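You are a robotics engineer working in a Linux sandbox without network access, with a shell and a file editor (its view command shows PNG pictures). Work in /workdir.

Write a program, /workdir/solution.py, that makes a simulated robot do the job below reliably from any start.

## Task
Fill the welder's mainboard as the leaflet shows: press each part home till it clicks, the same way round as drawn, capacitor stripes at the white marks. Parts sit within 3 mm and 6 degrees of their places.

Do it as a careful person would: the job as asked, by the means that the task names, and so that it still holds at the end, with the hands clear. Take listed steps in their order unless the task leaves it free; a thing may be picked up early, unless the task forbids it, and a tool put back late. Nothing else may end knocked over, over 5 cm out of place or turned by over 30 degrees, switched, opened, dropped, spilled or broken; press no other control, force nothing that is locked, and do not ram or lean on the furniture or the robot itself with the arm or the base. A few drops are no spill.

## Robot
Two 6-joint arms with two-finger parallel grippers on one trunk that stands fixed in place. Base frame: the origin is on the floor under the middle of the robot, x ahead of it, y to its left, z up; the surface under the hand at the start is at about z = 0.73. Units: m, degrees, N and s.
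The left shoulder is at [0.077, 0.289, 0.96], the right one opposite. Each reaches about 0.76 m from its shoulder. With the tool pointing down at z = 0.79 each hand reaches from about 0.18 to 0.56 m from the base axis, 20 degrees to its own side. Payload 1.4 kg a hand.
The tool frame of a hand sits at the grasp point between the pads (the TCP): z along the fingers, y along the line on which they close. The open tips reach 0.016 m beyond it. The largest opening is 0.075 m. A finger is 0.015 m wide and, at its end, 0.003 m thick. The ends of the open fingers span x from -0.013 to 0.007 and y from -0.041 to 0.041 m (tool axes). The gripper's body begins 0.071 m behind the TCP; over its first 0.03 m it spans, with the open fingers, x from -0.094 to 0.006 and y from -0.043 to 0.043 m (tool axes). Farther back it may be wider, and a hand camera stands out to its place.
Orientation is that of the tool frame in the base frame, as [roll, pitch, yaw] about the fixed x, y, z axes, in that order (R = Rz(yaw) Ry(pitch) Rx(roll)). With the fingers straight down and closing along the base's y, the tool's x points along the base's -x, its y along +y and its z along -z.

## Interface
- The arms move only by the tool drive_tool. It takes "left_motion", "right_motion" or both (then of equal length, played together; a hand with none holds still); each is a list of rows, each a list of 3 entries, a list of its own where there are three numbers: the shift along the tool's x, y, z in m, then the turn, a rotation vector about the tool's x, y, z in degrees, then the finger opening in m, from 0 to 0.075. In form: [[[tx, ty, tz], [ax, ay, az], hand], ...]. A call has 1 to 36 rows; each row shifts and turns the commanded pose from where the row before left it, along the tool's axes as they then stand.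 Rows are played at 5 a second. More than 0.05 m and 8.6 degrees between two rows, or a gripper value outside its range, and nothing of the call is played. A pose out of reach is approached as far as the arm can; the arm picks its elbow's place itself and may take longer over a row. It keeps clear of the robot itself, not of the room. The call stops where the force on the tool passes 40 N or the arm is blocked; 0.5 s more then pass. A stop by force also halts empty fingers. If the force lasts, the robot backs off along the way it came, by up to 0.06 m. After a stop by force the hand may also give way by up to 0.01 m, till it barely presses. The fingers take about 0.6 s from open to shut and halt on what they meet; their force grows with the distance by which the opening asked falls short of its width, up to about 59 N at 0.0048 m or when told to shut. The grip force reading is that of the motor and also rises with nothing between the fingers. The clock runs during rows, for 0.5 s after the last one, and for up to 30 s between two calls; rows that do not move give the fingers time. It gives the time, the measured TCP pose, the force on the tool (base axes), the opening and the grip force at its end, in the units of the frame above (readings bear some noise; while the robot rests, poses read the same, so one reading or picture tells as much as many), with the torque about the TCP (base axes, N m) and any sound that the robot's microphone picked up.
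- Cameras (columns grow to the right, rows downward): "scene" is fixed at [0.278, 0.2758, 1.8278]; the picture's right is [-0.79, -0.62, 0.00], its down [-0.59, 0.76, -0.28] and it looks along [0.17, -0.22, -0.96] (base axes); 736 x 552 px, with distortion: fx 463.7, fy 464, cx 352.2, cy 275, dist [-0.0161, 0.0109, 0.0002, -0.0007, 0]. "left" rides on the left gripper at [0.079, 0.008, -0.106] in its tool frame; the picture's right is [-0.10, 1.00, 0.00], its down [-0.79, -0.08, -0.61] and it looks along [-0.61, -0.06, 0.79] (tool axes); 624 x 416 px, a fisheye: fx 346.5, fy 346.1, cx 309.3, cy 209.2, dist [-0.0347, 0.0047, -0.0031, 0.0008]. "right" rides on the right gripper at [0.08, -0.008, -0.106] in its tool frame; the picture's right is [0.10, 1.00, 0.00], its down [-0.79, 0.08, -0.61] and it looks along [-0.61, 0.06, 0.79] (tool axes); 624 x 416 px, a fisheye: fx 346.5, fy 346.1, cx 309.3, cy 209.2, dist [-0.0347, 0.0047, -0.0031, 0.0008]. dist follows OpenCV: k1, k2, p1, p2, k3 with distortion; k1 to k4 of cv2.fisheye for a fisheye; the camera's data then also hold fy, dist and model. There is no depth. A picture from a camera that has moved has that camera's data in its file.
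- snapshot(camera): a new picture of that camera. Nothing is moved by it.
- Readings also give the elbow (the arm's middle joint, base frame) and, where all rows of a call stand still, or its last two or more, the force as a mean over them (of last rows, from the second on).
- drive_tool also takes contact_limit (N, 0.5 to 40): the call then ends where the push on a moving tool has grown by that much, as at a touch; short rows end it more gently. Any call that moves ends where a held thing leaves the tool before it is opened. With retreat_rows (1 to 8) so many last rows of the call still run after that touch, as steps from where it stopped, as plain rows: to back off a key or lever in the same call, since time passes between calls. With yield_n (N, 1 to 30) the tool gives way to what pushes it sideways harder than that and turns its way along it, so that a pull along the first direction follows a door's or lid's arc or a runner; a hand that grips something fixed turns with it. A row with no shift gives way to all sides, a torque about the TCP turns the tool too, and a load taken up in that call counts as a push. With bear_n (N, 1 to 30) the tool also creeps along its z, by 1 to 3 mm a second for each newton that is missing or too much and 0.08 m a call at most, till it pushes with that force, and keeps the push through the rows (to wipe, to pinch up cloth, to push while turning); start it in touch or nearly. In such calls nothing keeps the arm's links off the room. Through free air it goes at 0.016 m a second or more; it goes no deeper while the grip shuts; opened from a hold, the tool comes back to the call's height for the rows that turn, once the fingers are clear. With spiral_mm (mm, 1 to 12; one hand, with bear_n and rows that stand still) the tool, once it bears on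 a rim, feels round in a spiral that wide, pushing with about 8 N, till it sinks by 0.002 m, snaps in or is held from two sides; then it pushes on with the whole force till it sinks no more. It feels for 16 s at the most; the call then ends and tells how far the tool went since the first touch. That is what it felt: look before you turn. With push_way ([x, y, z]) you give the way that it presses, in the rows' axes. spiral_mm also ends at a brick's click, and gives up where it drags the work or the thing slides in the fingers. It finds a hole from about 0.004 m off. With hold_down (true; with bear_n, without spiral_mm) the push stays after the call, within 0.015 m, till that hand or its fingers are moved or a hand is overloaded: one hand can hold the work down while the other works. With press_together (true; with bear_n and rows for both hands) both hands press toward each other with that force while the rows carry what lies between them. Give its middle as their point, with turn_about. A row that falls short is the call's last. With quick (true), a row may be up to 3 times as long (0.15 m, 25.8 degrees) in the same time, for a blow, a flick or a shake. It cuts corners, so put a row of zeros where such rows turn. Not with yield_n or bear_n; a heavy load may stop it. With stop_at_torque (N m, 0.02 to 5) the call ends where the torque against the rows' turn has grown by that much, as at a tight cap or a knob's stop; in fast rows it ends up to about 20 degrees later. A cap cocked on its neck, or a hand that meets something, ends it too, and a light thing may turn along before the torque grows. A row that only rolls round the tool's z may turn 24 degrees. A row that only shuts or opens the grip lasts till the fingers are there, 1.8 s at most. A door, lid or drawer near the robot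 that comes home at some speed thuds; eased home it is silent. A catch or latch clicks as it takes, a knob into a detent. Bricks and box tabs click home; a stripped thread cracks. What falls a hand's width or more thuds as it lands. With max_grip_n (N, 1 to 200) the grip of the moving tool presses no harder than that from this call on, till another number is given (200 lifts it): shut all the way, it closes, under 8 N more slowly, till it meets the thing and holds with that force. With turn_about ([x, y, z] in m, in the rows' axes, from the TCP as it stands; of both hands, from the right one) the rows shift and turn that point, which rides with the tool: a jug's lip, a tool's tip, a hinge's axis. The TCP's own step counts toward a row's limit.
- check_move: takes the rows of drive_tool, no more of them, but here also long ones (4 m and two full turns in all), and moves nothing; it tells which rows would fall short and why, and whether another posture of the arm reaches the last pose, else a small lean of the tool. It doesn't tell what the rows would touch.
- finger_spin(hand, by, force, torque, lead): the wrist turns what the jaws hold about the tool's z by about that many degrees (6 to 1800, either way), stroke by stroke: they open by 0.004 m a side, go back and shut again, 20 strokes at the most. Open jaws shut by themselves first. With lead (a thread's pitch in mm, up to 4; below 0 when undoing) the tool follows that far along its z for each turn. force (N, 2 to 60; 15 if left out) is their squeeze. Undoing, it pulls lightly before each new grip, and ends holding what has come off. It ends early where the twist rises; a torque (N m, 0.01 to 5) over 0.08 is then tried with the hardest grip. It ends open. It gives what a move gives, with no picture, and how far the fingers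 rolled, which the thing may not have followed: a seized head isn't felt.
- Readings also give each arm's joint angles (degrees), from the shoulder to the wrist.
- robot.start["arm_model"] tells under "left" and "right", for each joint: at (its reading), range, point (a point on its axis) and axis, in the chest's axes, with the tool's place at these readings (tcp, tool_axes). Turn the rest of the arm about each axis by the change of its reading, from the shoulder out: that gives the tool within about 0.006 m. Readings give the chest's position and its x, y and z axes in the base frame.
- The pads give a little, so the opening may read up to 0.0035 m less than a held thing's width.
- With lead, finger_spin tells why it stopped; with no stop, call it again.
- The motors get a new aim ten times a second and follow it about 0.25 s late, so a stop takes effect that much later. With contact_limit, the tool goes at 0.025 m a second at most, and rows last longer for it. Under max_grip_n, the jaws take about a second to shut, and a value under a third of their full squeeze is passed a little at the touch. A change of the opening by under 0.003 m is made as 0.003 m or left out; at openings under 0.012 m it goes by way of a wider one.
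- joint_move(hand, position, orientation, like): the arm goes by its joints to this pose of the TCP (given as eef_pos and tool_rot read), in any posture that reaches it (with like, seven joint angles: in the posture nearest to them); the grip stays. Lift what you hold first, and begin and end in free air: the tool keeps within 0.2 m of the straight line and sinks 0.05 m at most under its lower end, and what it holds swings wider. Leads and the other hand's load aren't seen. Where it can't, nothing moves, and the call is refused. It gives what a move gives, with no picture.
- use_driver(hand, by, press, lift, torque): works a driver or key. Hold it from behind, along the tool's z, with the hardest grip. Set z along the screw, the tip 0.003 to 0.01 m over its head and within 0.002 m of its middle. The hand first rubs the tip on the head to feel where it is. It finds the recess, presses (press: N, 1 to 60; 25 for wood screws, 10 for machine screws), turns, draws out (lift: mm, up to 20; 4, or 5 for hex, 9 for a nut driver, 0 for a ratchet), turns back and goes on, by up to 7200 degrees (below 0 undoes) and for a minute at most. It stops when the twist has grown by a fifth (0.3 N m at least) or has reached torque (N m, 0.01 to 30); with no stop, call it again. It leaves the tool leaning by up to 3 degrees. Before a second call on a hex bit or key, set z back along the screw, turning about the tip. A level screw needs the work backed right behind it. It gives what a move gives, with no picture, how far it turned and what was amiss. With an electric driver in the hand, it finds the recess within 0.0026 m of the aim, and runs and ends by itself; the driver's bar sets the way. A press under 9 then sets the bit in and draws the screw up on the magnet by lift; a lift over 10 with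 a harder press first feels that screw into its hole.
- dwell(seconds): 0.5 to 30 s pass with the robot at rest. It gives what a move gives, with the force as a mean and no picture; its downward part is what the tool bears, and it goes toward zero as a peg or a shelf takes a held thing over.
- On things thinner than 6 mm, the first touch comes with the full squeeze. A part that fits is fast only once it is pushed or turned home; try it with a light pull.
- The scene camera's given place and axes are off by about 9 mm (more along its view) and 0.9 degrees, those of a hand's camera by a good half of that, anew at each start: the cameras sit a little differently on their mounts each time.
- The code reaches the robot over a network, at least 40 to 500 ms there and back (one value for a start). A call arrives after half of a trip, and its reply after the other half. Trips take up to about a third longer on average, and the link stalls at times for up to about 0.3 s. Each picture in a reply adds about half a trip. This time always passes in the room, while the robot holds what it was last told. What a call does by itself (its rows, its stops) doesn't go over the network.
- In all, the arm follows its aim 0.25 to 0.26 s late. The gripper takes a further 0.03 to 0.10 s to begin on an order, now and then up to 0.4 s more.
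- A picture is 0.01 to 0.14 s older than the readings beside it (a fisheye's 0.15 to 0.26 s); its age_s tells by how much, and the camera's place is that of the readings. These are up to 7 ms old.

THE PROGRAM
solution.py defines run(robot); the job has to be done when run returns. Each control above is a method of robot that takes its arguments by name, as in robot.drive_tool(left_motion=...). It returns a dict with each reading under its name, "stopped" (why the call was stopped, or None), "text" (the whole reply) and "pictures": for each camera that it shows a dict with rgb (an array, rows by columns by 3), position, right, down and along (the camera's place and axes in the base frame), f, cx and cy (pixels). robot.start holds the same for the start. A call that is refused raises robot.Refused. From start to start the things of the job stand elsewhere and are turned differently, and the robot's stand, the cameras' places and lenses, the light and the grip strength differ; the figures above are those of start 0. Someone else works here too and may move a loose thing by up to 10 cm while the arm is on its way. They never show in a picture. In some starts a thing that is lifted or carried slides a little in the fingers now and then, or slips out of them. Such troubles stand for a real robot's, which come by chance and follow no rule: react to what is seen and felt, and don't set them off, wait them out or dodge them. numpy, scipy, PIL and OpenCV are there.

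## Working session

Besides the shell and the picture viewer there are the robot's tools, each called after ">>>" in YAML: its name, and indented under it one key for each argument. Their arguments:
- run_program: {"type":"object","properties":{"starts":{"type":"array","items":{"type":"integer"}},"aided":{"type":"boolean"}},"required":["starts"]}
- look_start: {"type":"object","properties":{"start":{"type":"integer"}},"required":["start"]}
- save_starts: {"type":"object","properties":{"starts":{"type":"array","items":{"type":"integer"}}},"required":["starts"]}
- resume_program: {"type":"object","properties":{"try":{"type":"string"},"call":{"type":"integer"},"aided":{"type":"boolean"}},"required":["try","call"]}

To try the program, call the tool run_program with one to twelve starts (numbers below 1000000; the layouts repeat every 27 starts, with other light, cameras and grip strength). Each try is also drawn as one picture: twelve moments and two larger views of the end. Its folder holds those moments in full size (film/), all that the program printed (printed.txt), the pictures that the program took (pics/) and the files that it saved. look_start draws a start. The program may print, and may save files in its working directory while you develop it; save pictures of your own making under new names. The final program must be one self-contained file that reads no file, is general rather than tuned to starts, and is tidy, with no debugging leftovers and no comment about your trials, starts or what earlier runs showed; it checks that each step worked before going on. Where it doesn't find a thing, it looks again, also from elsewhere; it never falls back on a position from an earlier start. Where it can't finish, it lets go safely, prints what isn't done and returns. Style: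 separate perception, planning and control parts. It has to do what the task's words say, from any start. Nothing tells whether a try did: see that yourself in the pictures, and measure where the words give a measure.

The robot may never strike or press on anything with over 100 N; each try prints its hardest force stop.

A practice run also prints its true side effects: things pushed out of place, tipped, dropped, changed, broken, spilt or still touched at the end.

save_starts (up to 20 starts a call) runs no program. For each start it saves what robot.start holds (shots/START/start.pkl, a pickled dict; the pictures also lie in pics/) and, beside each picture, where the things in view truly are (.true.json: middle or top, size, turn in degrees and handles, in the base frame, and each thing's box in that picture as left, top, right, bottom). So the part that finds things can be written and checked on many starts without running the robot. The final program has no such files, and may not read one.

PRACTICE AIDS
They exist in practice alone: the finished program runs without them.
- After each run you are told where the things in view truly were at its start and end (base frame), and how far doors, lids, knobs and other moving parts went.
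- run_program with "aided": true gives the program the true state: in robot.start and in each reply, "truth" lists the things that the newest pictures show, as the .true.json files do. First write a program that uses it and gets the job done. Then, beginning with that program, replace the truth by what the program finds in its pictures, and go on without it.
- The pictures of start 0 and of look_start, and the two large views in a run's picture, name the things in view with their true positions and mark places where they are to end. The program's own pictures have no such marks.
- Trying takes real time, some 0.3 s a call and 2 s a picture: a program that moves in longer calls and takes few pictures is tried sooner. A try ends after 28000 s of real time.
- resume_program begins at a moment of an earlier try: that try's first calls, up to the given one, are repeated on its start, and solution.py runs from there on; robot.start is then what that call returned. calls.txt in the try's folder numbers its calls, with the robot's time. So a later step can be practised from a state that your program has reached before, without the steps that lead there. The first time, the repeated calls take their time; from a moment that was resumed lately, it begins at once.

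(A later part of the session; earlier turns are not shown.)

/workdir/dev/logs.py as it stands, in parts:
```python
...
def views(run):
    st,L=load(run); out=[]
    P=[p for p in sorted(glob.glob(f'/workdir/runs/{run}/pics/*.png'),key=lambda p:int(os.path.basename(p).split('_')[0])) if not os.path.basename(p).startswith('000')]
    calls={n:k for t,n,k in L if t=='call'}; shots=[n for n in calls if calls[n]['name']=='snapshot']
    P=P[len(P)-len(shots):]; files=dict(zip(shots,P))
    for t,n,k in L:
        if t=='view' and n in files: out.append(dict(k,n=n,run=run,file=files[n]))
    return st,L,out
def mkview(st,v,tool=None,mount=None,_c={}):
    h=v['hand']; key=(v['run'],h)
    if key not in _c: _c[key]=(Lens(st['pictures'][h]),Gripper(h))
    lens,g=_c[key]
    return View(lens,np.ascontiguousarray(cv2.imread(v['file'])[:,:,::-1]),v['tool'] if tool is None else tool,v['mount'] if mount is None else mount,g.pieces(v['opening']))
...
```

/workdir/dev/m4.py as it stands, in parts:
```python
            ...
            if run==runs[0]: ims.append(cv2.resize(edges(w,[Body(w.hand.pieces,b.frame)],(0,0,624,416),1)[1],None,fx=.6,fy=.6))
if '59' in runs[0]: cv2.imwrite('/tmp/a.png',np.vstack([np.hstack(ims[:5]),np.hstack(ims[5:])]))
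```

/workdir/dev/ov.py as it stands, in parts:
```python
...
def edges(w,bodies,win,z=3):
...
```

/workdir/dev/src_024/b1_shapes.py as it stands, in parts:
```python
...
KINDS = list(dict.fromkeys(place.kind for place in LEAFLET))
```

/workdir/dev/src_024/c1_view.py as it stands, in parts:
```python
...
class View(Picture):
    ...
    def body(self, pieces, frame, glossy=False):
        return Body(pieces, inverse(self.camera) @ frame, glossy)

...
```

>>> run_program:
  starts: [59,81,82,83,85,95,88,89,90,94,97,98]
  aided: true

```text
start 59: the program ran to its end; ended at 1301 s after 659 calls; force stops 0; side effects: none; picture: runs/024_start59/film.png
truly, at the start (base frame, m): bus capacitor middle [0.579, 0.24, 0.755], turned -72.0 degrees; bus capacitor middle [0.586, 0.305, 0.755], turned -123.0 degrees; bus capacitor middle [0.547, 0.367, 0.755], turned -81.0 degrees; bus capacitor middle [0.563, 0.509, 0.755], turned -124.0 degrees; auxiliary transformer middle [0.65, -0.253, 0.751], turned -128.0 degrees; mains choke middle [0.578, -0.295, 0.753], turned -70.0 degrees; plug-in relay middle [0.504, 0.272, 0.747], turned -91.0 degrees; plug-in relay middle [0.47, 0.324, 0.747], turned -93.0 degrees; diode bridge middle [0.481, 0.398, 0.739], turned -114.0 degrees; clip-on heat sink middle [0.578, -0.202, 0.748], turned -128.0 degrees; clip-on heat sink middle [0.526, -0.295, 0.748], turned -97.0 degrees; gate driver card middle [0.464, -0.338, 0.752], turned -86.0 degrees; gate driver card middle [0.538, -0.433, 0.752], turned -89.0 degrees; board fuse middle [0.38, 0.273, 0.735], turned -129.0 degrees; board fuse middle [0.34, 0.335, 0.735], turned -99.0 degrees; fuse cover middle [0.385, 0.415, 0.742], turned -78.0 degrees
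truly, at the end (base frame, m): bus capacitor middle [0.594, 0.054, 0.785], turned -91.0 degrees; bus capacitor middle [0.594, 0.106, 0.785], turned -90.0 degrees; bus capacitor middle [0.594, 0.002, 0.785], turned -91.0 degrees; bus capacitor middle [0.595, 0.158, 0.785], turned -90.0 degrees; auxiliary transformer middle [0.594, -0.058, 0.783], turned -91.0 degrees; mains choke middle [0.594, -0.118, 0.784], turned -92.0 degrees; plug-in relay middle [0.532, 0.112, 0.778], turned -90.0 degrees; plug-in relay middle [0.532, 0.16, 0.778], turned -90.0 degrees; diode bridge middle [0.532, 0.06, 0.771], turned -90.0 degrees; clip-on heat sink middle [0.532, -0.04, 0.778], turned -90.0 degrees; clip-on heat sink middle [0.532, 0.008, 0.778], turned -90.0 degrees; gate driver card middle [0.544, -0.106, 0.783], turned -90.0 degrees; gate driver card middle [0.504, -0.106, 0.783], turned -91.0 degrees; board fuse middle [0.455, 0.151, 0.771], turned -90.0 degrees; board fuse middle [0.482, 0.151, 0.771], turned -90.0 degrees; fuse cover middle [0.468, 0.15, 0.772], turned -90.0 degrees
All parts are seated.
cpu 102

start 81: the program ran to its end; ended at 1167 s after 636 calls; force stops 0; side effects: none; picture: runs/024_start81/film.png
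truly, at the start (base frame, m): bus capacitor middle [0.546, 0.264, 0.755], turned -77.0 degrees; bus capacitor middle [0.67, 0.212, 0.755], turned -53.0 degrees; bus capacitor middle [0.564, 0.36, 0.755], turned -100.0 degrees; bus capacitor middle [0.558, 0.471, 0.755], turned -115.0 degrees; auxiliary transformer middle [0.532, -0.234, 0.751], turned -78.0 degrees; mains choke middle [0.661, -0.194, 0.753], turned -91.0 degrees; plug-in relay middle [0.398, 0.205, 0.747], turned -120.0 degrees; plug-in relay middle [0.368, 0.284, 0.747], turned -96.0 degrees; diode bridge middle [0.462, 0.386, 0.739], turned -110.0 degrees; clip-on heat sink middle [0.402, -0.161, 0.748], turned -86.0 degrees; clip-on heat sink middle [0.418, -0.315, 0.748], turned -100.0 degrees; gate driver card middle [0.368, -0.359, 0.752], turned -54.0 degrees; gate driver card middle [0.579, -0.382, 0.752], turned -83.0 degrees; board fuse middle [0.465, 0.319, 0.735], turned -112.0 degrees; board fuse middle [0.44, 0.242, 0.735], turned -84.0 degrees; fuse cover middle [0.422, 0.464, 0.742], turned -81.0 degrees
truly, at the end (base frame, m): bus capacitor middle [0.594, 0.002, 0.785], turned -91.0 degrees; bus capacitor middle [0.594, 0.158, 0.785], turned -90.0 degrees; bus capacitor middle [0.594, 0.054, 0.785], turned -90.0 degrees; bus capacitor middle [0.594, 0.106, 0.785], turned -90.0 degrees; auxiliary transformer middle [0.594, -0.058, 0.783], turned -91.0 degrees; mains choke middle [0.7, -0.196, 0.739], turned -97.0 degrees; plug-in relay middle [0.532, 0.16, 0.778], turned -90.0 degrees; plug-in relay middle [0.532, 0.112, 0.778], turned -89.0 degrees; diode bridge middle [0.532, 0.06, 0.771], turned -90.0 degrees; clip-on heat sink middle [0.532, -0.04, 0.778], turned -90.0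 degrees; clip-on heat sink middle [0.532, 0.008, 0.778], turned -90.0 degrees; gate driver card middle [0.504, -0.106, 0.783], turned -90.0 degrees; gate driver card middle [0.544, -0.106, 0.783], turned -90.0 degrees; board fuse middle [0.482, 0.151, 0.771], turned -90.0 degrees; board fuse middle [0.455, 0.151, 0.771], turned -90.0 degrees; fuse cover middle [0.468, 0.15, 0.772], turned -90.0 degrees
Not seated: L1
cpu 131 L1:no:plan L1:no:plan

start 82: the program ran to its end; ended at 1212 s after 692 calls; force stops 0; side effects: none; picture: runs/024_start82/film.png
truly, at the start (base frame, m): bus capacitor middle [0.567, 0.251, 0.755], turned -78.0 degrees; bus capacitor middle [0.592, 0.368, 0.755], turned -116.0 degrees; bus capacitor middle [0.591, 0.429, 0.755], turned -94.0 degrees; bus capacitor middle [0.6, 0.511, 0.755], turned -74.0 degrees; auxiliary transformer middle [0.613, -0.206, 0.751], turned -70.0 degrees; mains choke middle [0.566, -0.284, 0.753], turned -61.0 degrees; plug-in relay middle [0.395, 0.207, 0.747], turned -82.0 degrees; plug-in relay middle [0.505, 0.258, 0.747], turned -73.0 degrees; diode bridge middle [0.33, 0.337, 0.739], turned -120.0 degrees; clip-on heat sink middle [0.4, -0.131, 0.748], turned -97.0 degrees; clip-on heat sink middle [0.533, -0.189, 0.748], turned -105.0 degrees; gate driver card middle [0.489, -0.276, 0.752], turned -78.0 degrees; gate driver card middle [0.563, -0.395, 0.752], turned -124.0 degrees; board fuse middle [0.504, 0.323, 0.735], turned -85.0 degrees; board fuse middle [0.472, 0.381, 0.735], turned -108.0 degrees; fuse cover middle [0.482, 0.506, 0.742], turned -77.0 degrees
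truly, at the end (base frame, m): bus capacitor middle [0.594, 0.002, 0.785], turned -91.0 degrees; bus capacitor middle [0.595, 0.106, 0.785], turned -90.0 degrees; bus capacitor middle [0.595, 0.054, 0.785], turned -90.0 degrees; bus capacitor middle [0.594, 0.158, 0.785], turned -91.0 degrees; auxiliary transformer middle [0.594, -0.058, 0.783], turned -91.0 degrees; mains choke middle [0.594, -0.118, 0.784], turned -92.0 degrees; plug-in relay middle [0.532, 0.16, 0.778], turned -90.0 degrees; plug-in relay middle [0.532, 0.112, 0.778], turned -90.0 degrees; diode bridge middle [0.532, 0.06, 0.771], turned -90.0 degrees; clip-on heat sink middle [0.532, 0.008, 0.778], turned -90.0 degrees; clip-on heat sink middle [0.532, -0.04, 0.778], turned -90.0 degrees; gate driver card middle [0.504, -0.106, 0.783], turned -90.0 degrees; gate driver card middle [0.544, -0.106, 0.783], turned -91.0 degrees; board fuse middle [0.482, 0.151, 0.771], turned -90.0 degrees; board fuse middle [0.455, 0.151, 0.771], turned -90.0 degrees; fuse cover middle [0.468, 0.15, 0.772], turned -90.0 degrees
All parts are seated.
cpu 130

start 83: the program ran to its end; ended at 1427 s after 699 calls; force stops 0; side effects: none; picture: runs/024_start83/film.png
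truly, at the start (base frame, m): bus capacitor middle [0.629, 0.289, 0.755], turned -72.0 degrees; bus capacitor middle [0.541, 0.323, 0.755], turned -106.0 degrees; bus capacitor middle [0.604, 0.411, 0.755], turned -69.0 degrees; bus capacitor middle [0.484, 0.394, 0.755], turned -74.0 degrees; auxiliary transformer middle [0.612, -0.194, 0.751], turned -90.0 degrees; mains choke middle [0.634, -0.33, 0.753], turned -116.0 degrees; plug-in relay middle [0.408, 0.16, 0.747], turned -83.0 degrees; plug-in relay middle [0.601, 0.229, 0.747], turned -82.0 degrees; diode bridge middle [0.331, 0.31, 0.739], turned -56.0 degrees; clip-on heat sink middle [0.393, -0.128, 0.748], turned -97.0 degrees; clip-on heat sink middle [0.485, -0.218, 0.748], turned -94.0 degrees; gate driver card middle [0.489, -0.326, 0.752], turned -72.0 degrees; gate driver card middle [0.482, -0.412, 0.752], turned -124.0 degrees; board fuse middle [0.297, 0.155, 0.735], turned -65.0 degrees; board fuse middle [0.339, 0.24, 0.735], turned -128.0 degrees; fuse cover middle [0.375, 0.489, 0.742], turned -104.0 degrees
truly, at the end (base frame, m): bus capacitor middle [0.595, 0.106, 0.786], turned -90.0 degrees; bus capacitor middle [0.594, 0.054, 0.785], turned -90.0 degrees; bus capacitor middle [0.594, 0.158, 0.785], turned -90.0 degrees; bus capacitor middle [0.594, 0.002, 0.785], turned -90.0 degrees; auxiliary transformer middle [0.594, -0.058, 0.783], turned -91.0 degrees; mains choke middle [0.594, -0.118, 0.784], turned -91.0 degrees; plug-in relay middle [0.532, 0.16, 0.778], turned -90.0 degrees; plug-in relay middle [0.532, 0.112, 0.778], turned -90.0 degrees; diode bridge middle [0.532, 0.06, 0.771], turned -90.0 degrees; clip-on heat sink middle [0.532, -0.04, 0.778], turned -90.0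 degrees; clip-on heat sink middle [0.532, 0.008, 0.778], turned -90.0 degrees; gate driver card middle [0.504, -0.106, 0.783], turned -90.0 degrees; gate driver card middle [0.544, -0.106, 0.783], turned -90.0 degrees; board fuse middle [0.455, 0.151, 0.771], turned -90.0 degrees; board fuse middle [0.482, 0.151, 0.771], turned -90.0 degrees; fuse cover middle [0.468, 0.15, 0.772], turned -90.0 degrees
All parts are seated.
cpu 109

start 85: the program ran to its end; ended at 1292 s after 718 calls; force stops 0; side effects: none; picture: runs/024_start85/film.png
truly, at the start (base frame, m): bus capacitor middle [0.573, 0.232, 0.755], turned -79.0 degrees; bus capacitor middle [0.654, 0.267, 0.755], turned -65.0 degrees; bus capacitor middle [0.541, 0.399, 0.755], turned -92.0 degrees; bus capacitor middle [0.601, 0.404, 0.755], turned -126.0 degrees; auxiliary transformer middle [0.6, -0.22, 0.751], turned -96.0 degrees; mains choke middle [0.543, -0.311, 0.753], turned -101.0 degrees; plug-in relay middle [0.4, 0.192, 0.747], turned -94.0 degrees; plug-in relay middle [0.572, 0.334, 0.747], turned -76.0 degrees; diode bridge middle [0.424, 0.385, 0.739], turned -96.0 degrees; clip-on heat sink middle [0.438, -0.255, 0.748], turned -110.0 degrees; clip-on heat sink middle [0.493, -0.324, 0.748], turned -92.0 degrees; gate driver card middle [0.448, -0.316, 0.752], turned -68.0 degrees; gate driver card middle [0.526, -0.418, 0.752], turned -66.0 degrees; board fuse middle [0.313, 0.178, 0.735], turned -111.0 degrees; board fuse middle [0.377, 0.262, 0.735], turned -92.0 degrees; fuse cover middle [0.481, 0.496, 0.742], turned -105.0 degrees
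truly, at the end (base frame, m): bus capacitor middle [0.594, 0.054, 0.785], turned -91.0 degrees; bus capacitor middle [0.595, 0.158, 0.785], turned -90.0 degrees; bus capacitor middle [0.594, 0.002, 0.785], turned -91.0 degrees; bus capacitor middle [0.594, 0.106, 0.785], turned -90.0 degrees; auxiliary transformer middle [0.594, -0.058, 0.783], turned -91.0 degrees; mains choke middle [0.594, -0.118, 0.784], turned -90.0 degrees; plug-in relay middle [0.532, 0.16, 0.778], turned -90.0 degrees; plug-in relay middle [0.532, 0.112, 0.778], turned -90.0 degrees; diode bridge middle [0.532, 0.06, 0.771], turned -90.0 degrees; clip-on heat sink middle [0.532, 0.008, 0.778], turned -90.0 degrees; clip-on heat sink middle [0.532, -0.04, 0.778], turned -90.0 degrees; gate driver card middle [0.504, -0.106, 0.783], turned -91.0 degrees; gate driver card middle [0.544, -0.106, 0.783], turned -91.0 degrees; board fuse middle [0.455, 0.151, 0.771], turned -90.0 degrees; board fuse middle [0.482, 0.15, 0.771], turned -90.0 degrees; fuse cover middle [0.468, 0.15, 0.772], turned -90.0 degrees
All parts are seated.
cpu 112 F1:2

start 95: the program ran to its end; ended at 1315 s after 714 calls; force stops 0; side effects: none; picture: runs/024_start95/film.png
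truly, at the start (base frame, m): bus capacitor middle [0.669, 0.217, 0.755], turned -108.0 degrees; bus capacitor middle [0.65, 0.303, 0.755], turned -58.0 degrees; bus capacitor middle [0.633, 0.383, 0.755], turned -86.0 degrees; bus capacitor middle [0.522, 0.42, 0.755], turned -87.0 degrees; auxiliary transformer middle [0.6, -0.201, 0.751], turned -121.0 degrees; mains choke middle [0.633, -0.294, 0.753], turned -79.0 degrees; plug-in relay middle [0.577, 0.245, 0.747], turned -70.0 degrees; plug-in relay middle [0.367, 0.3, 0.747], turned -94.0 degrees; diode bridge middle [0.371, 0.399, 0.739], turned -76.0 degrees; clip-on heat sink middle [0.477, -0.235, 0.748], turned -97.0 degrees; clip-on heat sink middle [0.356, -0.166, 0.748], turned -94.0 degrees; gate driver card middle [0.425, -0.259, 0.752], turned -51.0 degrees; gate driver card middle [0.594, -0.301, 0.752], turned -86.0 degrees; board fuse middle [0.469, 0.255, 0.735], turned -71.0 degrees; board fuse middle [0.541, 0.359, 0.735], turned -100.0 degrees; fuse cover middle [0.429, 0.474, 0.742], turned -114.0 degrees
truly, at the end (base frame, m): bus capacitor middle [0.595, 0.158, 0.785], turned -89.0 degrees; bus capacitor middle [0.595, 0.106, 0.785], turned -90.0 degrees; bus capacitor middle [0.595, 0.054, 0.785], turned -90.0 degrees; bus capacitor middle [0.594, 0.002, 0.785], turned -91.0 degrees; auxiliary transformer middle [0.594, -0.058, 0.783], turned -91.0 degrees; mains choke middle [0.594, -0.118, 0.784], turned -91.0 degrees; plug-in relay middle [0.532, 0.16, 0.778], turned -90.0 degrees; plug-in relay middle [0.532, 0.112, 0.778], turned -90.0 degrees; diode bridge middle [0.532, 0.06, 0.771], turned -90.0 degrees; clip-on heat sink middle [0.532, -0.04, 0.778], turned -89.0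 degrees; clip-on heat sink middle [0.532, 0.008, 0.778], turned -90.0 degrees; gate driver card middle [0.544, -0.106, 0.783], turned -91.0 degrees; gate driver card middle [0.504, -0.106, 0.783], turned -89.0 degrees; board fuse middle [0.455, 0.151, 0.771], turned -90.0 degrees; board fuse middle [0.482, 0.151, 0.771], turned -90.0 degrees; fuse cover middle [0.468, 0.15, 0.772], turned -90.0 degrees
All parts are seated.
cpu 126

start 88: the program ran to its end; ended at 1466 s after 823 calls; force stops 0; side effects: none; picture: runs/024_start88/film.png
truly, at the start (base frame, m): bus capacitor middle [0.564, 0.273, 0.755], turned -72.0 degrees; bus capacitor middle [0.619, 0.34, 0.755], turned -83.0 degrees; bus capacitor middle [0.524, 0.391, 0.755], turned -85.0 degrees; bus capacitor middle [0.572, 0.447, 0.755], turned -101.0 degrees; auxiliary transformer middle [0.611, -0.254, 0.751], turned -70.0 degrees; mains choke middle [0.551, -0.236, 0.753], turned -55.0 degrees; plug-in relay middle [0.39, 0.221, 0.747], turned -73.0 degrees; plug-in relay middle [0.471, 0.297, 0.747], turned -102.0 degrees; diode bridge middle [0.426, 0.399, 0.739], turned -68.0 degrees; clip-on heat sink middle [0.393, -0.201, 0.748], turned -66.0 degrees; clip-on heat sink middle [0.446, -0.2, 0.748], turned -72.0 degrees; gate driver card middle [0.546, -0.3, 0.752], turned -122.0 degrees; gate driver card middle [0.531, -0.382, 0.752], turned -71.0 degrees; board fuse middle [0.359, 0.159, 0.735], turned -117.0 degrees; board fuse middle [0.336, 0.317, 0.735], turned -99.0 degrees; fuse cover middle [0.499, 0.491, 0.742], turned -87.0 degrees
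truly, at the end (base frame, m): bus capacitor middle [0.595, 0.158, 0.785], turned -90.0 degrees; bus capacitor middle [0.594, 0.054, 0.785], turned -89.0 degrees; bus capacitor middle [0.594, 0.002, 0.785], turned -91.0 degrees; bus capacitor middle [0.595, 0.106, 0.785], turned -91.0 degrees; auxiliary transformer middle [0.594, -0.058, 0.783], turned -90.0 degrees; mains choke middle [0.594, -0.118, 0.784], turned -91.0 degrees; plug-in relay middle [0.532, 0.16, 0.778], turned -90.0 degrees; plug-in relay middle [0.532, 0.112, 0.778], turned -89.0 degrees; diode bridge middle [0.532, 0.06, 0.771], turned -90.0 degrees; clip-on heat sink middle [0.532, 0.008, 0.778], turned -89.0 degrees; clip-on heat sink middle [0.532, -0.04, 0.778], turned -89.0 degrees; gate driver card middle [0.504, -0.106, 0.783], turned -90.0 degrees; gate driver card middle [0.544, -0.106, 0.783], turned -91.0 degrees; board fuse middle [0.482, 0.151, 0.771], turned -90.0 degrees; board fuse middle [0.455, 0.151, 0.771], turned -90.0 degrees; fuse cover middle [0.468, 0.15, 0.772], turned -90.0 degrees
All parts are seated.
cpu 259 C5:put:back C5:put:back C4:mishap:<run_path>.Dropped

start 89: the program ran to its end; ended at 1194 s after 666 calls; force stops 0; side effects: none; picture: runs/024_start89/film.png
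truly, at the start (base frame, m): bus capacitor middle [0.556, 0.268, 0.755], turned -99.0 degrees; bus capacitor middle [0.668, 0.341, 0.755], turned -76.0 degrees; bus capacitor middle [0.545, 0.328, 0.755], turned -99.0 degrees; bus capacitor middle [0.62, 0.484, 0.755], turned -103.0 degrees; auxiliary transformer middle [0.57, -0.227, 0.751], turned -53.0 degrees; mains choke middle [0.608, -0.291, 0.753], turned -113.0 degrees; plug-in relay middle [0.503, 0.264, 0.747], turned -114.0 degrees; plug-in relay middle [0.595, 0.334, 0.747], turned -79.0 degrees; diode bridge middle [0.363, 0.263, 0.739], turned -50.0 degrees; clip-on heat sink middle [0.392, -0.202, 0.748], turned -88.0 degrees; clip-on heat sink middle [0.434, -0.314, 0.748], turned -96.0 degrees; gate driver card middle [0.35, -0.391, 0.752], turned -81.0 degrees; gate driver card middle [0.486, -0.265, 0.752], turned -116.0 degrees; board fuse middle [0.384, 0.204, 0.735], turned -100.0 degrees; board fuse middle [0.487, 0.337, 0.735], turned -68.0 degrees; fuse cover middle [0.538, 0.444, 0.742], turned -96.0 degrees
truly, at the end (base frame, m): bus capacitor middle [0.594, 0.054, 0.785], turned -90.0 degrees; bus capacitor middle [0.594, 0.158, 0.785], turned -90.0 degrees; bus capacitor middle [0.594, 0.002, 0.785], turned -91.0 degrees; bus capacitor middle [0.595, 0.106, 0.785], turned -90.0 degrees; auxiliary transformer middle [0.594, -0.058, 0.783], turned -91.0 degrees; mains choke middle [0.594, -0.118, 0.784], turned -91.0 degrees; plug-in relay middle [0.532, 0.112, 0.778], turned -89.0 degrees; plug-in relay middle [0.532, 0.16, 0.778], turned -89.0 degrees; diode bridge middle [0.532, 0.06, 0.771], turned -91.0 degrees; clip-on heat sink middle [0.532, 0.008, 0.778], turned -89.0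 degrees; clip-on heat sink middle [0.532, -0.04, 0.778], turned -90.0 degrees; gate driver card middle [0.504, -0.106, 0.783], turned -91.0 degrees; gate driver card middle [0.544, -0.106, 0.783], turned -91.0 degrees; board fuse middle [0.482, 0.151, 0.771], turned -90.0 degrees; board fuse middle [0.455, 0.151, 0.771], turned -90.0 degrees; fuse cover middle [0.468, 0.15, 0.772], turned -90.0 degrees
All parts are seated.
cpu 117

start 90: the program ran to its end; ended at 1215 s after 686 calls; force stops 0; side effects: none; picture: runs/024_start90/film.png
truly, at the start (base frame, m): bus capacitor middle [0.62, 0.266, 0.755], turned -118.0 degrees; bus capacitor middle [0.676, 0.206, 0.755], turned -80.0 degrees; bus capacitor middle [0.503, 0.383, 0.755], turned -67.0 degrees; bus capacitor middle [0.575, 0.507, 0.755], turned -97.0 degrees; auxiliary transformer middle [0.624, -0.199, 0.751], turned -119.0 degrees; mains choke middle [0.609, -0.336, 0.753], turned -61.0 degrees; plug-in relay middle [0.402, 0.179, 0.747], turned -119.0 degrees; plug-in relay middle [0.575, 0.344, 0.747], turned -57.0 degrees; diode bridge middle [0.543, 0.268, 0.739], turned -107.0 degrees; clip-on heat sink middle [0.542, -0.256, 0.748], turned -114.0 degrees; clip-on heat sink middle [0.469, -0.302, 0.748], turned -86.0 degrees; gate driver card middle [0.416, -0.302, 0.752], turned -90.0 degrees; gate driver card middle [0.638, -0.401, 0.752], turned -110.0 degrees; board fuse middle [0.301, 0.134, 0.735], turned -60.0 degrees; board fuse middle [0.331, 0.3, 0.735], turned -118.0 degrees; fuse cover middle [0.501, 0.485, 0.742], turned -78.0 degrees
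truly, at the end (base frame, m): bus capacitor middle [0.594, 0.054, 0.785], turned -91.0 degrees; bus capacitor middle [0.595, 0.158, 0.785], turned -91.0 degrees; bus capacitor middle [0.594, 0.002, 0.785], turned -91.0 degrees; bus capacitor middle [0.594, 0.106, 0.785], turned -90.0 degrees; auxiliary transformer middle [0.594, -0.058, 0.783], turned -91.0 degrees; mains choke middle [0.594, -0.118, 0.784], turned -91.0 degrees; plug-in relay middle [0.532, 0.16, 0.778], turned -90.0 degrees; plug-in relay middle [0.532, 0.112, 0.778], turned -90.0 degrees; diode bridge middle [0.532, 0.06, 0.771], turned -91.0 degrees; clip-on heat sink middle [0.532, 0.008, 0.778], turned -90.0 degrees; clip-on heat sink middle [0.532, -0.04, 0.778], turned -91.0 degrees; gate driver card middle [0.544, -0.106, 0.783], turned -91.0 degrees; gate driver card middle [0.504, -0.106, 0.783], turned -91.0 degrees; board fuse middle [0.455, 0.151, 0.771], turned -90.0 degrees; board fuse middle [0.482, 0.151, 0.772], turned -90.0 degrees; fuse cover middle [0.468, 0.15, 0.772], turned -90.0 degrees
All parts are seated.
cpu 104

start 94: the program ran to its end; ended at 1286 s after 661 calls; force stops 0; side effects: none; picture: runs/024_start94/film.png
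truly, at the start (base frame, m): bus capacitor middle [0.561, 0.251, 0.755], turned -84.0 degrees; bus capacitor middle [0.57, 0.341, 0.755], turned -86.0 degrees; bus capacitor middle [0.503, 0.382, 0.755], turned -94.0 degrees; bus capacitor middle [0.538, 0.451, 0.755], turned -119.0 degrees; auxiliary transformer middle [0.62, -0.211, 0.751], turned -73.0 degrees; mains choke middle [0.537, -0.251, 0.753], turned -58.0 degrees; plug-in relay middle [0.485, 0.267, 0.747], turned -111.0 degrees; plug-in relay middle [0.465, 0.33, 0.747], turned -77.0 degrees; diode bridge middle [0.428, 0.409, 0.739], turned -104.0 degrees; clip-on heat sink middle [0.44, -0.216, 0.748], turned -84.0 degrees; clip-on heat sink middle [0.39, -0.291, 0.748], turned -103.0 degrees; gate driver card middle [0.463, -0.365, 0.752], turned -103.0 degrees; gate driver card middle [0.67, -0.338, 0.752], turned -53.0 degrees; board fuse middle [0.293, 0.136, 0.735], turned -69.0 degrees; board fuse middle [0.401, 0.303, 0.735], turned -96.0 degrees; fuse cover middle [0.372, 0.482, 0.742], turned -103.0 degrees
truly, at the end (base frame, m): bus capacitor middle [0.594, 0.106, 0.785], turned -91.0 degrees; bus capacitor middle [0.595, 0.054, 0.785], turned -90.0 degrees; bus capacitor middle [0.594, 0.002, 0.785], turned -91.0 degrees; bus capacitor middle [0.594, 0.158, 0.785], turned -90.0 degrees; auxiliary transformer middle [0.594, -0.058, 0.783], turned -91.0 degrees; mains choke middle [0.594, -0.118, 0.784], turned -90.0 degrees; plug-in relay middle [0.532, 0.112, 0.778], turned -90.0 degrees; plug-in relay middle [0.532, 0.16, 0.778], turned -90.0 degrees; diode bridge middle [0.532, 0.06, 0.771], turned -90.0 degrees; clip-on heat sink middle [0.532, 0.008, 0.778], turned -90.0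 degrees; clip-on heat sink middle [0.532, -0.04, 0.778], turned -90.0 degrees; gate driver card middle [0.544, -0.106, 0.783], turned -91.0 degrees; gate driver card middle [0.504, -0.106, 0.783], turned -90.0 degrees; board fuse middle [0.455, 0.151, 0.771], turned -90.0 degrees; board fuse middle [0.482, 0.151, 0.771], turned -90.0 degrees; fuse cover middle [0.468, 0.15, 0.772], turned -90.0 degrees
All parts are seated.
cpu 109 C5:1

start 97: the program ran to its end; ended at 1136 s after 670 calls; force stops 0; side effects: none; picture: runs/024_start97/film.png
truly, at the start (base frame, m): bus capacitor middle [0.569, 0.256, 0.755], turned -97.0 degrees; bus capacitor middle [0.599, 0.337, 0.755], turned -77.0 degrees; bus capacitor middle [0.521, 0.394, 0.755], turned -87.0 degrees; bus capacitor middle [0.544, 0.452, 0.755], turned -114.0 degrees; auxiliary transformer middle [0.57, -0.238, 0.751], turned -68.0 degrees; mains choke middle [0.568, -0.309, 0.753], turned -73.0 degrees; plug-in relay middle [0.471, 0.235, 0.747], turned -99.0 degrees; plug-in relay middle [0.36, 0.274, 0.747], turned -56.0 degrees; diode bridge middle [0.394, 0.395, 0.739], turned -99.0 degrees; clip-on heat sink middle [0.404, -0.095, 0.748], turned -77.0 degrees; clip-on heat sink middle [0.432, -0.317, 0.748], turned -60.0 degrees; gate driver card middle [0.472, -0.357, 0.752], turned -87.0 degrees; gate driver card middle [0.519, -0.375, 0.752], turned -96.0 degrees; board fuse middle [0.399, 0.185, 0.735], turned -86.0 degrees; board fuse middle [0.475, 0.33, 0.735], turned -66.0 degrees; fuse cover middle [0.401, 0.507, 0.742], turned -56.0 degrees
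truly, at the end (base frame, m): bus capacitor middle [0.595, 0.158, 0.785], turned -90.0 degrees; bus capacitor middle [0.594, 0.054, 0.785], turned -91.0 degrees; bus capacitor middle [0.594, 0.002, 0.785], turned -92.0 degrees; bus capacitor middle [0.594, 0.106, 0.785], turned -91.0 degrees; auxiliary transformer middle [0.594, -0.058, 0.783], turned -91.0 degrees; mains choke middle [0.594, -0.118, 0.784], turned -92.0 degrees; plug-in relay middle [0.532, 0.16, 0.778], turned -90.0 degrees; plug-in relay middle [0.532, 0.112, 0.778], turned -90.0 degrees; diode bridge middle [0.532, 0.06, 0.771], turned -90.0 degrees; clip-on heat sink middle [0.532, -0.04, 0.778], turned -90.0 degrees; clip-on heat sink middle [0.532, 0.008, 0.778], turned -91.0 degrees; gate driver card middle [0.504, -0.106, 0.783], turned -91.0 degrees; gate driver card middle [0.544, -0.106, 0.783], turned -91.0 degrees; board fuse middle [0.455, 0.151, 0.771], turned -90.0 degrees; board fuse middle [0.482, 0.151, 0.771], turned -90.0 degrees; fuse cover middle [0.468, 0.15, 0.772], turned -90.0 degrees
All parts are seated.
cpu 132

start 98: the program ran to its end; ended at 1204 s after 691 calls; force stops 0; side effects: none; picture: runs/024_start98/film.png
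truly, at the start (base frame, m): bus capacitor middle [0.659, 0.25, 0.755], turned -99.0 degrees; bus capacitor middle [0.545, 0.328, 0.755], turned -64.0 degrees; bus capacitor middle [0.55, 0.395, 0.755], turned -118.0 degrees; bus capacitor middle [0.543, 0.478, 0.755], turned -107.0 degrees; auxiliary transformer middle [0.553, -0.236, 0.751], turned -92.0 degrees; mains choke middle [0.638, -0.295, 0.753], turned -124.0 degrees; plug-in relay middle [0.493, 0.244, 0.747], turned -109.0 degrees; plug-in relay middle [0.567, 0.253, 0.747], turned -116.0 degrees; diode bridge middle [0.312, 0.377, 0.739], turned -91.0 degrees; clip-on heat sink middle [0.451, -0.227, 0.748], turned -67.0 degrees; clip-on heat sink middle [0.506, -0.304, 0.748], turned -117.0 degrees; gate driver card middle [0.401, -0.292, 0.752], turned -77.0 degrees; gate driver card middle [0.571, -0.416, 0.752], turned -84.0 degrees; board fuse middle [0.356, 0.194, 0.735], turned -69.0 degrees; board fuse middle [0.498, 0.312, 0.735], turned -88.0 degrees; fuse cover middle [0.403, 0.396, 0.742], turned -80.0 degrees
truly, at the end (base frame, m): bus capacitor middle [0.594, 0.158, 0.785], turned -90.0 degrees; bus capacitor middle [0.594, 0.054, 0.785], turned -90.0 degrees; bus capacitor middle [0.594, 0.002, 0.785], turned -92.0 degrees; bus capacitor middle [0.594, 0.106, 0.785], turned -91.0 degrees; auxiliary transformer middle [0.594, -0.058, 0.783], turned -91.0 degrees; mains choke middle [0.594, -0.118, 0.784], turned -92.0 degrees; plug-in relay middle [0.532, 0.16, 0.778], turned -91.0 degrees; plug-in relay middle [0.532, 0.112, 0.778], turned -90.0 degrees; diode bridge middle [0.532, 0.06, 0.771], turned -90.0 degrees; clip-on heat sink middle [0.532, -0.04, 0.778], turned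 -90.0 degrees; clip-on heat sink middle [0.532, 0.008, 0.778], turned -90.0 degrees; gate driver card middle [0.504, -0.106, 0.783], turned -90.0 degrees; gate driver card middle [0.544, -0.106, 0.783], turned -91.0 degrees; board fuse middle [0.482, 0.151, 0.771], turned -90.0 degrees; board fuse middle [0.455, 0.151, 0.771], turned -90.0 degrees; fuse cover middle [0.468, 0.15, 0.772], turned -90.0 degrees
All parts are seated.
cpu 118 F2:2
```

```bash
cd /workdir/runs; sed -n '/RESULT G2/,/PLAN T1/p' 024_start81/say.txt | cut -c1-220; grep -h mount 024*/say.txt; grep missing 024*/say.txt
```

```text
 460 RESULT G2 0
 462 PLAN L1 right tilt 40 side 0 cost 3.9 [ 0.661 -0.186  0.729] DETOUR choke h-1 -> choke [ 0.56 -0.32] h1 t40
 464 look True True [] [-0.2  2.4  0.2  0.2 -2.6  0.4] 0.62
 466 down [ -1.5   1.1 -24.   -0.1   0.1   0.1] [ 0.5 -0.6 -0.8  0.5 -1.6  0.5] 0.63
 469 down [ 1.7 -1.3 -1.1  0.  -0.3 -0.1] [-0.3  1.1 -0.2  0.1 -1.   0.1] 0.64
 470 shut 0.0 37.0 [-0.6 -0.1 -2.5 -0.1  0.3 -0. ]
 471 PLAN L1 right tilt 40 side 0 cost 6.9 [ 0.661 -0.183  0.728] DETOUR choke h0 -> choke [ 0.56 -0.32] h1 t40
 474 look False False [] [0. 0. 0. 0. 0. 0.] 0.62
 477 search right (0.5, 0.3, 0.94, 0, 8) [('choke/2', array([ 0.7  , -0.186,  0.728]), 85, 0.78)]
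 479 search right (0.5, 0.3, 0.94, 0, 8) [('choke/2', array([ 0.702, -0.187,  0.728]), 86, 0.82)]
 479 RESULT L1 no plan
 481 search right (0.5, 0.3, 0.94, 0, 8) [('choke/2', array([ 0.701, -0.187,  0.728]), 84, 0.8)]
 481 RESULT L1 no plan
 481 PLAN T1 right tilt 40 side 1 cost 2.0 [ 0.535 -0.226  0.727] 
  10 mount right 0.68 [  9.5  -7.  -11.6  -0.   -0.6   0.2]
  29 mount left 0.71 [10.3 -0.2 -7.9 -0.5 -1.4 -0. ]
  10 mount right 0.84 [ 4.1 -1.6 -2.4  0.3 -1.1  0.7]
  29 mount left 0.76 [ 3.   0.1 -3.1 -0.5 -1.   0.1]
  10 mount right 0.76 [ 6.7 -0.4 -5.1  0.2 -1.3  0.5]
  29 mount left 0.77 [-12.5  -2.6  -2.9  -0.1  -1.6   0.4]
  10 mount right 0.79 [-0.7  0.9  1.4  0.9 -0.6  0.3]
  31 mount left 0.72 [-1.9  4.4 -2.3  0.1 -0.7 -0.2]
  10 mount right 0.71 [-3.7  1.5  1.9 -0.1 -1.5 -0. ]
  29 mount left 0.72 [-0.8  2.4 -4.3 -0.6 -1.  -0.2]
  10 mount right 0.76 [-3.7 -1.3 -4.6  0.5 -1.2  0.5]
  31 mount left 0.67 [-1.9  0.4 -5.9  0.3 -1.1 -0.1]
  10 mount right 0.77 [ 0.4 -4.7 -0.   0.3 -1.   0.6]
  31 mount left 0.74 [ 4.1  1.8 -2.  -0.1 -0.9  0. ]
  10 mount right 0.8 [-5.7 -1.   6.   0.  -1.   0.4]
  29 mount left 0.76 [-0.7  3.7  1.5  0.5 -0.8 -0.6]
  10 mount right 0.71 [-3.4 -0.5  5.6  0.2 -1.4  0.5]
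  29 mount left 0.68 [-0.6 -3.  -3.4  0.1 -0.9  0.3]
  10 mount right 0.8 [-5.2 -4.2  2.6  0.7 -1.1  0.2]
  29 mount left 0.65 [-3.4  1.7  4.2 -0.3 -1.2 -0.4]
  10 mount right 0.78 [-1.7  5.1 -3.  -0.  -2.   0. ]
  29 mount left 0.73 [-6.9 -3.9  0.4  0.1 -0.6  0.3]
  10 mount right 0.74 [ 4.2  2.7 -1.7  0.3 -0.8  0.1]
  29 mount left 0.68 [ 3.3  1.  -2.4 -0.2 -1.  -0.5]
024_start59/say.txt:  41 missing {}
024_start81/say.txt:  43 missing {}
024_start82/say.txt:  43 missing {}
024_start83/say.txt:  45 missing {}
024_start85/say.txt:  41 missing {'fuse': -1}
024_start88/say.txt:  43 missing {}
024_start89/say.txt:  43 missing {}
024_start90/say.txt:  41 missing {}
024_start94/say.txt:  41 missing {}
024_start95/say.txt:  41 missing {}
024_start97/say.txt:  41 missing {}
024_start98/say.txt:  41 missing {}
```

View /workdir/runs/024_start81/film.png

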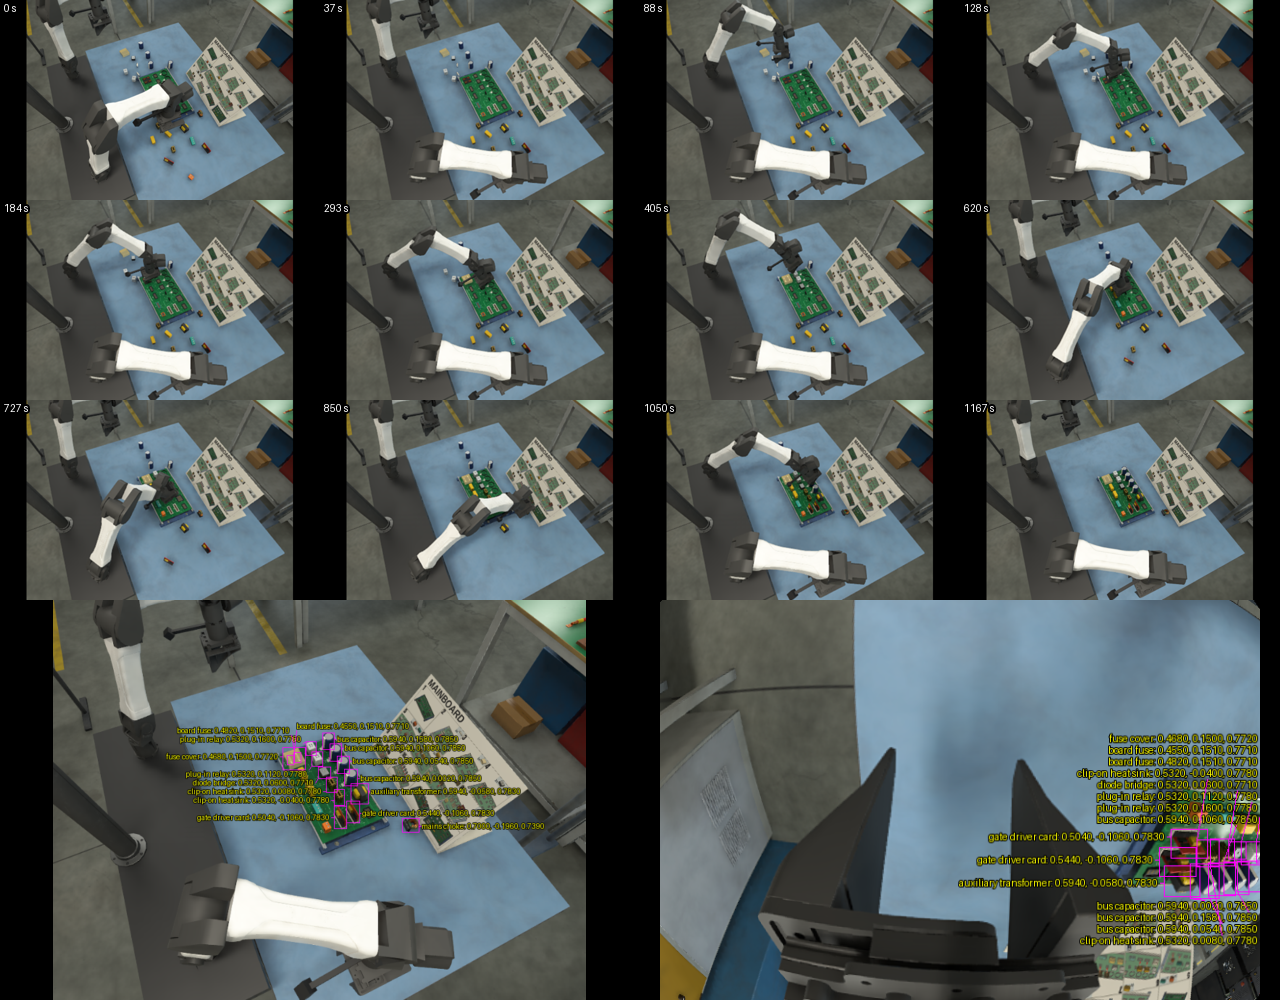

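```bash
cd /workdir/dev; cat src/b1_shapes.py | sed -n 1,200p; cat > m8.py <<'E'
from ov import *
run=sys.argv[1]; st,L,V=views(run); ims=[]
D={n:k for t,n,k in L if t=='down'}
for n in map(int,sys.argv[2:]):
    v=min(V,key=lambda v:abs(v['n']-n)); w=mkview(st,v); b=[w.hand]
    if v['n'] in D:
        k=D[v['n']]; kind=[x for K in KINDS for x in K.stances if x.name==k['kind']][0]
        b=[w.body(kind.pieces,k['frame']),w.hand]
    ims.append(np.vstack(edges(w,b,(130,60,490,330),2))); print(v['n'])
cv2.imwrite('/tmp/a.png',np.hstack(ims))
E
python3 m8.py 024_start81 466 469 474
```

```text
MAT, PCB, NAVY = (125, 160, 195), (45, 135, 70), (55, 75, 120)
BLACK, DARK, GREY, CHIP = (48, 48, 47), (42, 44, 46), (64, 65, 66), (45, 50, 56)
WHITE, METAL, SILVER, NICKEL = (230, 236, 240), (195, 195, 195), (195, 201, 204), (150, 158, 162)
GOLD, BRASS, FIN_SHADE, COPPER = (170, 135, 60), (168, 147, 85), (82, 76, 42), (170, 85, 35)
TEAL, ORANGE, YELLOW, RED = (68, 175, 168), (230, 138, 72), (203, 175, 48), (172, 62, 52)
BLUE, GREEN = (60, 82, 133), (75, 125, 82)
AMBER, HAZE, PAPER = (205, 198, 155), (185, 179, 141), (205, 205, 200)


def foot(length, width, pins, pitch, high=5.0):
    """The plug under a part; its bright pins mirror the mat."""
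    return ([block(0, 0, length, width, 0, high, DARK)]
            + [block(x, 0, 3, width + 0.3, 0.4, 0.7 * high, MAT) for x in row(pins, pitch)])


def fuse():
    """The lower sides of its caps mirror the mat."""
    solids = [rod(-10.2, 10.2, 5, 9.3, WHITE)]
    for s in (-1, 1):
        cap = rod(s * 10.2, s * 18.3, 5, 9.4, MAT)[0]
        solids += [(cap[cap[:, 2] > 6.5], NICKEL, 0), (cap[cap[:, 2] < 7], MAT, 0)]
    return solids


def cover():
    return walls(0, 0, 50.4, 48.6, 2.8, 0, 22, AMBER) + [block(0, 0, 50.4, 48.6, 20, 22, HAZE)]


def bridge():
    return foot(28, 21.5, 3, 9.1) + [
        block(0, 0, 34, 27.9, 5, 19.2, DARK, 2.2), block(0, 0, 28.4, 22.5, 18, 19.4, SILVER),
        post(0, 0, [(18.4, 8.4), (20.3, 6.4)], NICKEL, 10)]


def relay():
    return foot(24, 17.8, 3, 7.6) + [block(0, 0, 30, 24.3, 4.9, 32.8, WHITE, 1)]


def terminal(poles, colour):
    length = 10 * poles + 3
    solids = foot(length - 5, 13, poles, 11.5 if poles == 2 else 8.1, 3.9)
    solids.append(block(0, 0, length, 18.8, 3.9, 23.2, colour, 1.5))
    for x in row(poles, 10):
        solids += [post(x, 3, [(22, 7), (23.4, 5.5)], SILVER, 10), block(x, -9.4, 6.7, 0.4, 8.2, 15.8, CHIP)]
    return solids


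def snubber():
    return foot(34, 13, 4, 7.25, 4.7) + [block(0, 0, 40, 18.2, 4.7, 33.6, YELLOW, 1.7)]


def heat_sink():
    solids = walls(0, 0, 17, 5.8, 2.9, 0, 36, BRASS)
    for side in (-1, 1):
        solids += [block(x, side * 8.02, 1.55, 4.45, 0, 36, BRASS) for x in row(4, 7)]
        solids += [block(side * 13.75, y, 4.7, 1.55, 0, 36, BRASS) for y in row(3, 5)]
    return solids


def gate_card():
    return foot(48, 11, 6, 6.15, 5.5) + [
        block(0, 0, 51.3, 12.7, 5.5, 9.8, DARK), block(0, 3, 54, 1.6, 9.8, 43.3, RED),
        block(-12.5, -0.4, 18, 6.8, 11.9, 28.7, YELLOW, 1),
        block(13, 1.05, 18, 3.9, 12.5, 21.1, CHIP), block(13, 1.05, 18, 3.9, 24.2, 32.8, CHIP)]


def choke():
    def section(angle, thick, wide, offset=0.0):
        across = circle(1, 16)[1::2]
        radius = 11.7 + thick * across[:, 0]
        return np.c_[radius * np.sin(angle) + offset * np.cos(angle), wide * across[:, 1],
                     27.05 - radius * np.cos(angle) + offset * np.sin(angle)]

    core = [(np.vstack([section((k + end) * np.pi / 6, 6.55, 6.4) for end in (0, 1)]), GREEN, 1) for k in range(12)]
    turns = [(np.vstack([section(angle, 6.6, 7.05, side) for side in (-1, 1)]), COPPER, 1)
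             for angle in np.linspace(0.53, 2 * np.pi - 0.53, 25)]
    return foot(30, 16, 3, 9.8, 5.4) + [block(0, 0, 36.4, 21.6, 5.4, 7.4, DARK)] + core + turns


def transformer():
    return foot(38, 30, 4, 8.1, 4.7) + [
        block(0, 0, 44, 34.5, 4.7, 7.9, DARK), block(0, 0, 43.6, 15.2, 7.9, 41.9, GREY),
        block(0, 0, 27.4, 34.8, 11.8, 38.1, YELLOW, 3.9)]


def capacitor():
    profile = ((17.75, 0.8), (17.75, 49.7), (17.2, 50.15), (14, 50.15), (14, 0.8))
    stripe = [(r * np.sin(a), -r * np.cos(a), z) for a in row(4, 0.265) for r, z in profile]
    return [post(0, 0, [(0, 34.5), (0.3, 35), (49.7, 35), (50, 34.4)], BLUE, 28),
            post(0, 0, [(49, 28), (50.1, 28)], SILVER, 24), (stripe, WHITE, 2)]


def socket(length, width, pins, pitch, colour=BLACK):
    """Socket for a foot of this size."""
    thick = 2.2 if colour == BLACK else 2.65
    length, width = length + 5.85 - 2 * thick, width + 5.95 - 2 * thick
    return (walls(0, 0, length, width, thick, 0, 5.1, colour) + [block(0, 0, length, width, 0, 0.3, (85, 85, 88))]
            + [block(x, 0, 2.95, 0.63 * width, 0, 0.5, GOLD) for x in row(pins, pitch)])


def ring():
    marks = [block(0, -25.1, 12.1, 7.8, 0, 0.1, WHITE), block(0, -20.3, 11.4, 1.7, 1.8, 8.1, WHITE)]
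    return collar(0, 0, 36.2, 2.55, 6.8, BLACK) + marks


def transistor():
    return [block(0, 0, 15.7, 4.8, 0, 20.7, BLACK)]


def fuse_plate():
    return [block(0, 0, 49.8, 47.7, 0, 3, BLACK)]


def fuse_clips():
    return [solid for x in (-14, 14) for solid in (
        block(x, 0, 6.9, 11.1, 3, 5.9, COPPER), *(block(x, y, 6.9, 2.15, 3, 11.7, COPPER) for y in (-6.6, 6.6)))]


def cradle():
    """The rails and end stands that hold the board."""
    solids = []
    for s in (-1, 1):
        solids += [block(0, s * 103.3, 369.5, 4.4, -6, 1.7, METAL), block(0, s * 97.7, 369.5, 6.8, -6, -2.5, METAL),
                   block(s * 180, 0, 29.6, 227, -32, -25.5, NAVY), block(s * 164.2, 0, 12, 204.4, -25.5, -6, NAVY)]
    return solids


def finger(side, barred):
    """One finger with its pad at y = 0; one of the two carries a cross bar."""
    def level(z, near, far, inner, outer, edge):
        return [(near, side * inner, z), (near, side * outer, z), (far, side * edge, z), (far, side * (edge + 3), z)]

    levels = [level(16, 6.5, -6.2, 0, 2.7, 0), level(-11.3, 7.2, -28.6, 0.3, 6.8, 0.5),
              level(-25, 7.5, -41.3, 1.5, 12, 1.55), level(-53, 8.2, -67.4, 2.5, 22.7, 3.2),
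              [(x, side * y, -62.1) for x in (8, -90) for y in (3.9, 23.1)]]
    solids = [(lower + upper, GREY, 2) for lower, upper in zip(levels, levels[1:])]
    if barred:
        solids += [block(-41, side * 13.5, 98, 19.2, -69.8, -62.1, GREY),
                   block(0.55, side * -15.35, 13.4, 38.5, -75, -63.4, GREY)]
    return solids


class Gripper:
    """The shapes of one hand, in its tool frame."""

    def __init__(self, hand):
        barred = 1 if hand == "left" else -1
        self.fingers = {side: Shape(finger(side, side == barred)) for side in (-1, 1)}
        self.palm = Shape([block(-38.5, 0, 89, 74.8, -95, -75.9, GREY)])

    def pieces(self, opening):
        fingers = [(shape, pose((0, side * opening / 2, 0))) for side, shape in self.fingers.items()]
        return fingers + [(self.palm, np.eye(4))]


class Kind:
    """A kind of part: x runs along it, z up from its foot, and its front faces -y.

    size: its outer measures. plug: those of the section that mates with the board.
    lean: degrees by which it is tipped along and across to enter.
    pinch: y and z of the point to hold it by. tips: how far above its foot the fingers end.
    rim, home: its foot's height over the board as it enters, and when seated.
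    hollow: it goes over its socket, not into it. sided: its front differs from its back.
    """

    def __init__(self, shape, size, plug, lean, pinch, tips, rim=5, home=0, hollow=False, sided=False):
        self.base, self.attitude, self.rolls = self, HERE, 0
        self.pieces, self.outline = [(shape, HERE)], shape.outline
        self.size, self.plug, self.pinch = np.array(size) * MM, np.array(plug) * MM, np.r_[0, pinch] * MM
        self.tips, self.rim, self.home = tips * MM, rim * MM, home * MM
        self.lean, self.hollow, self.sided = lean, hollow, sided
        self.middle, self.round = UP * self.size[2] / 2, size[0] == size[1]
        sides = [turn([90 * DEG, 0, 0]) @ turn(UP * spin * DEG) for spin in range(0, 360, 45 if self.round else 90)]
        toppled = [Toppled(self, roll) for roll in sides + [turn([np.pi, 0, 0])] if size[2] > 15]
        self.stances = [self] + [stance for stance in toppled if stance.steady]


class Toppled:
    """A kind of part as it rests on its side or its top; attitude is its own frame in a level one."""

    def __init__(self, base, roll):
        faces = ConvexHull((base.outline - base.middle) @ roll.T).equations
        face = faces[np.argmax(faces[:, 2] / faces[:, 3])]
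        rotation = turn(np.cross(face[:3], -UP)) @ roll
        points = base.outline @ rotation.T
        self.size = np.ptp(points, axis=0)
        self.base, self.rolls, self.steady = base, 1 - round(roll[2, 2]), -face[2] > np.cos(10 * DEG)
        self.attitude = pose(-points.min(axis=0) - self.size * [0.5, 0.5, 0], rotation)
        self.pieces, self.outline = [(base.pieces[0][0], self.attitude)], apply(self.attitude, base.outline)
        self.middle, self.pinch = UP * self.size[2] / 2, apply(self.attitude, base.pinch)
        self.tips = self.pinch[2] - 10 * MM if self.pinch[2] > 15 * MM else MM
        self.round = base.round and self.rolls == 2


FUSE = Kind(Shape(fuse()), (38, 10, 10), (37, 1), (8.5, 0), (0, 5), 1, rim=10.7, home=5.9, hollow=True)
COVER = Kind(Shape(cover()), (56, 54, 24), (51, 49), (3.5, 3.5), (0, 14), 5, rim=3, hollow=True)
BRIDGE = Kind(Shape(bridge(), 0.975), (34, 28, 19), (28, 22), (4.5, 7), (0, 14), 9.5)
RELAY = Kind(Shape(relay()), (30, 24, 34), (24, 18), (5, 8), (0, 21), 12)
466
469
474
```

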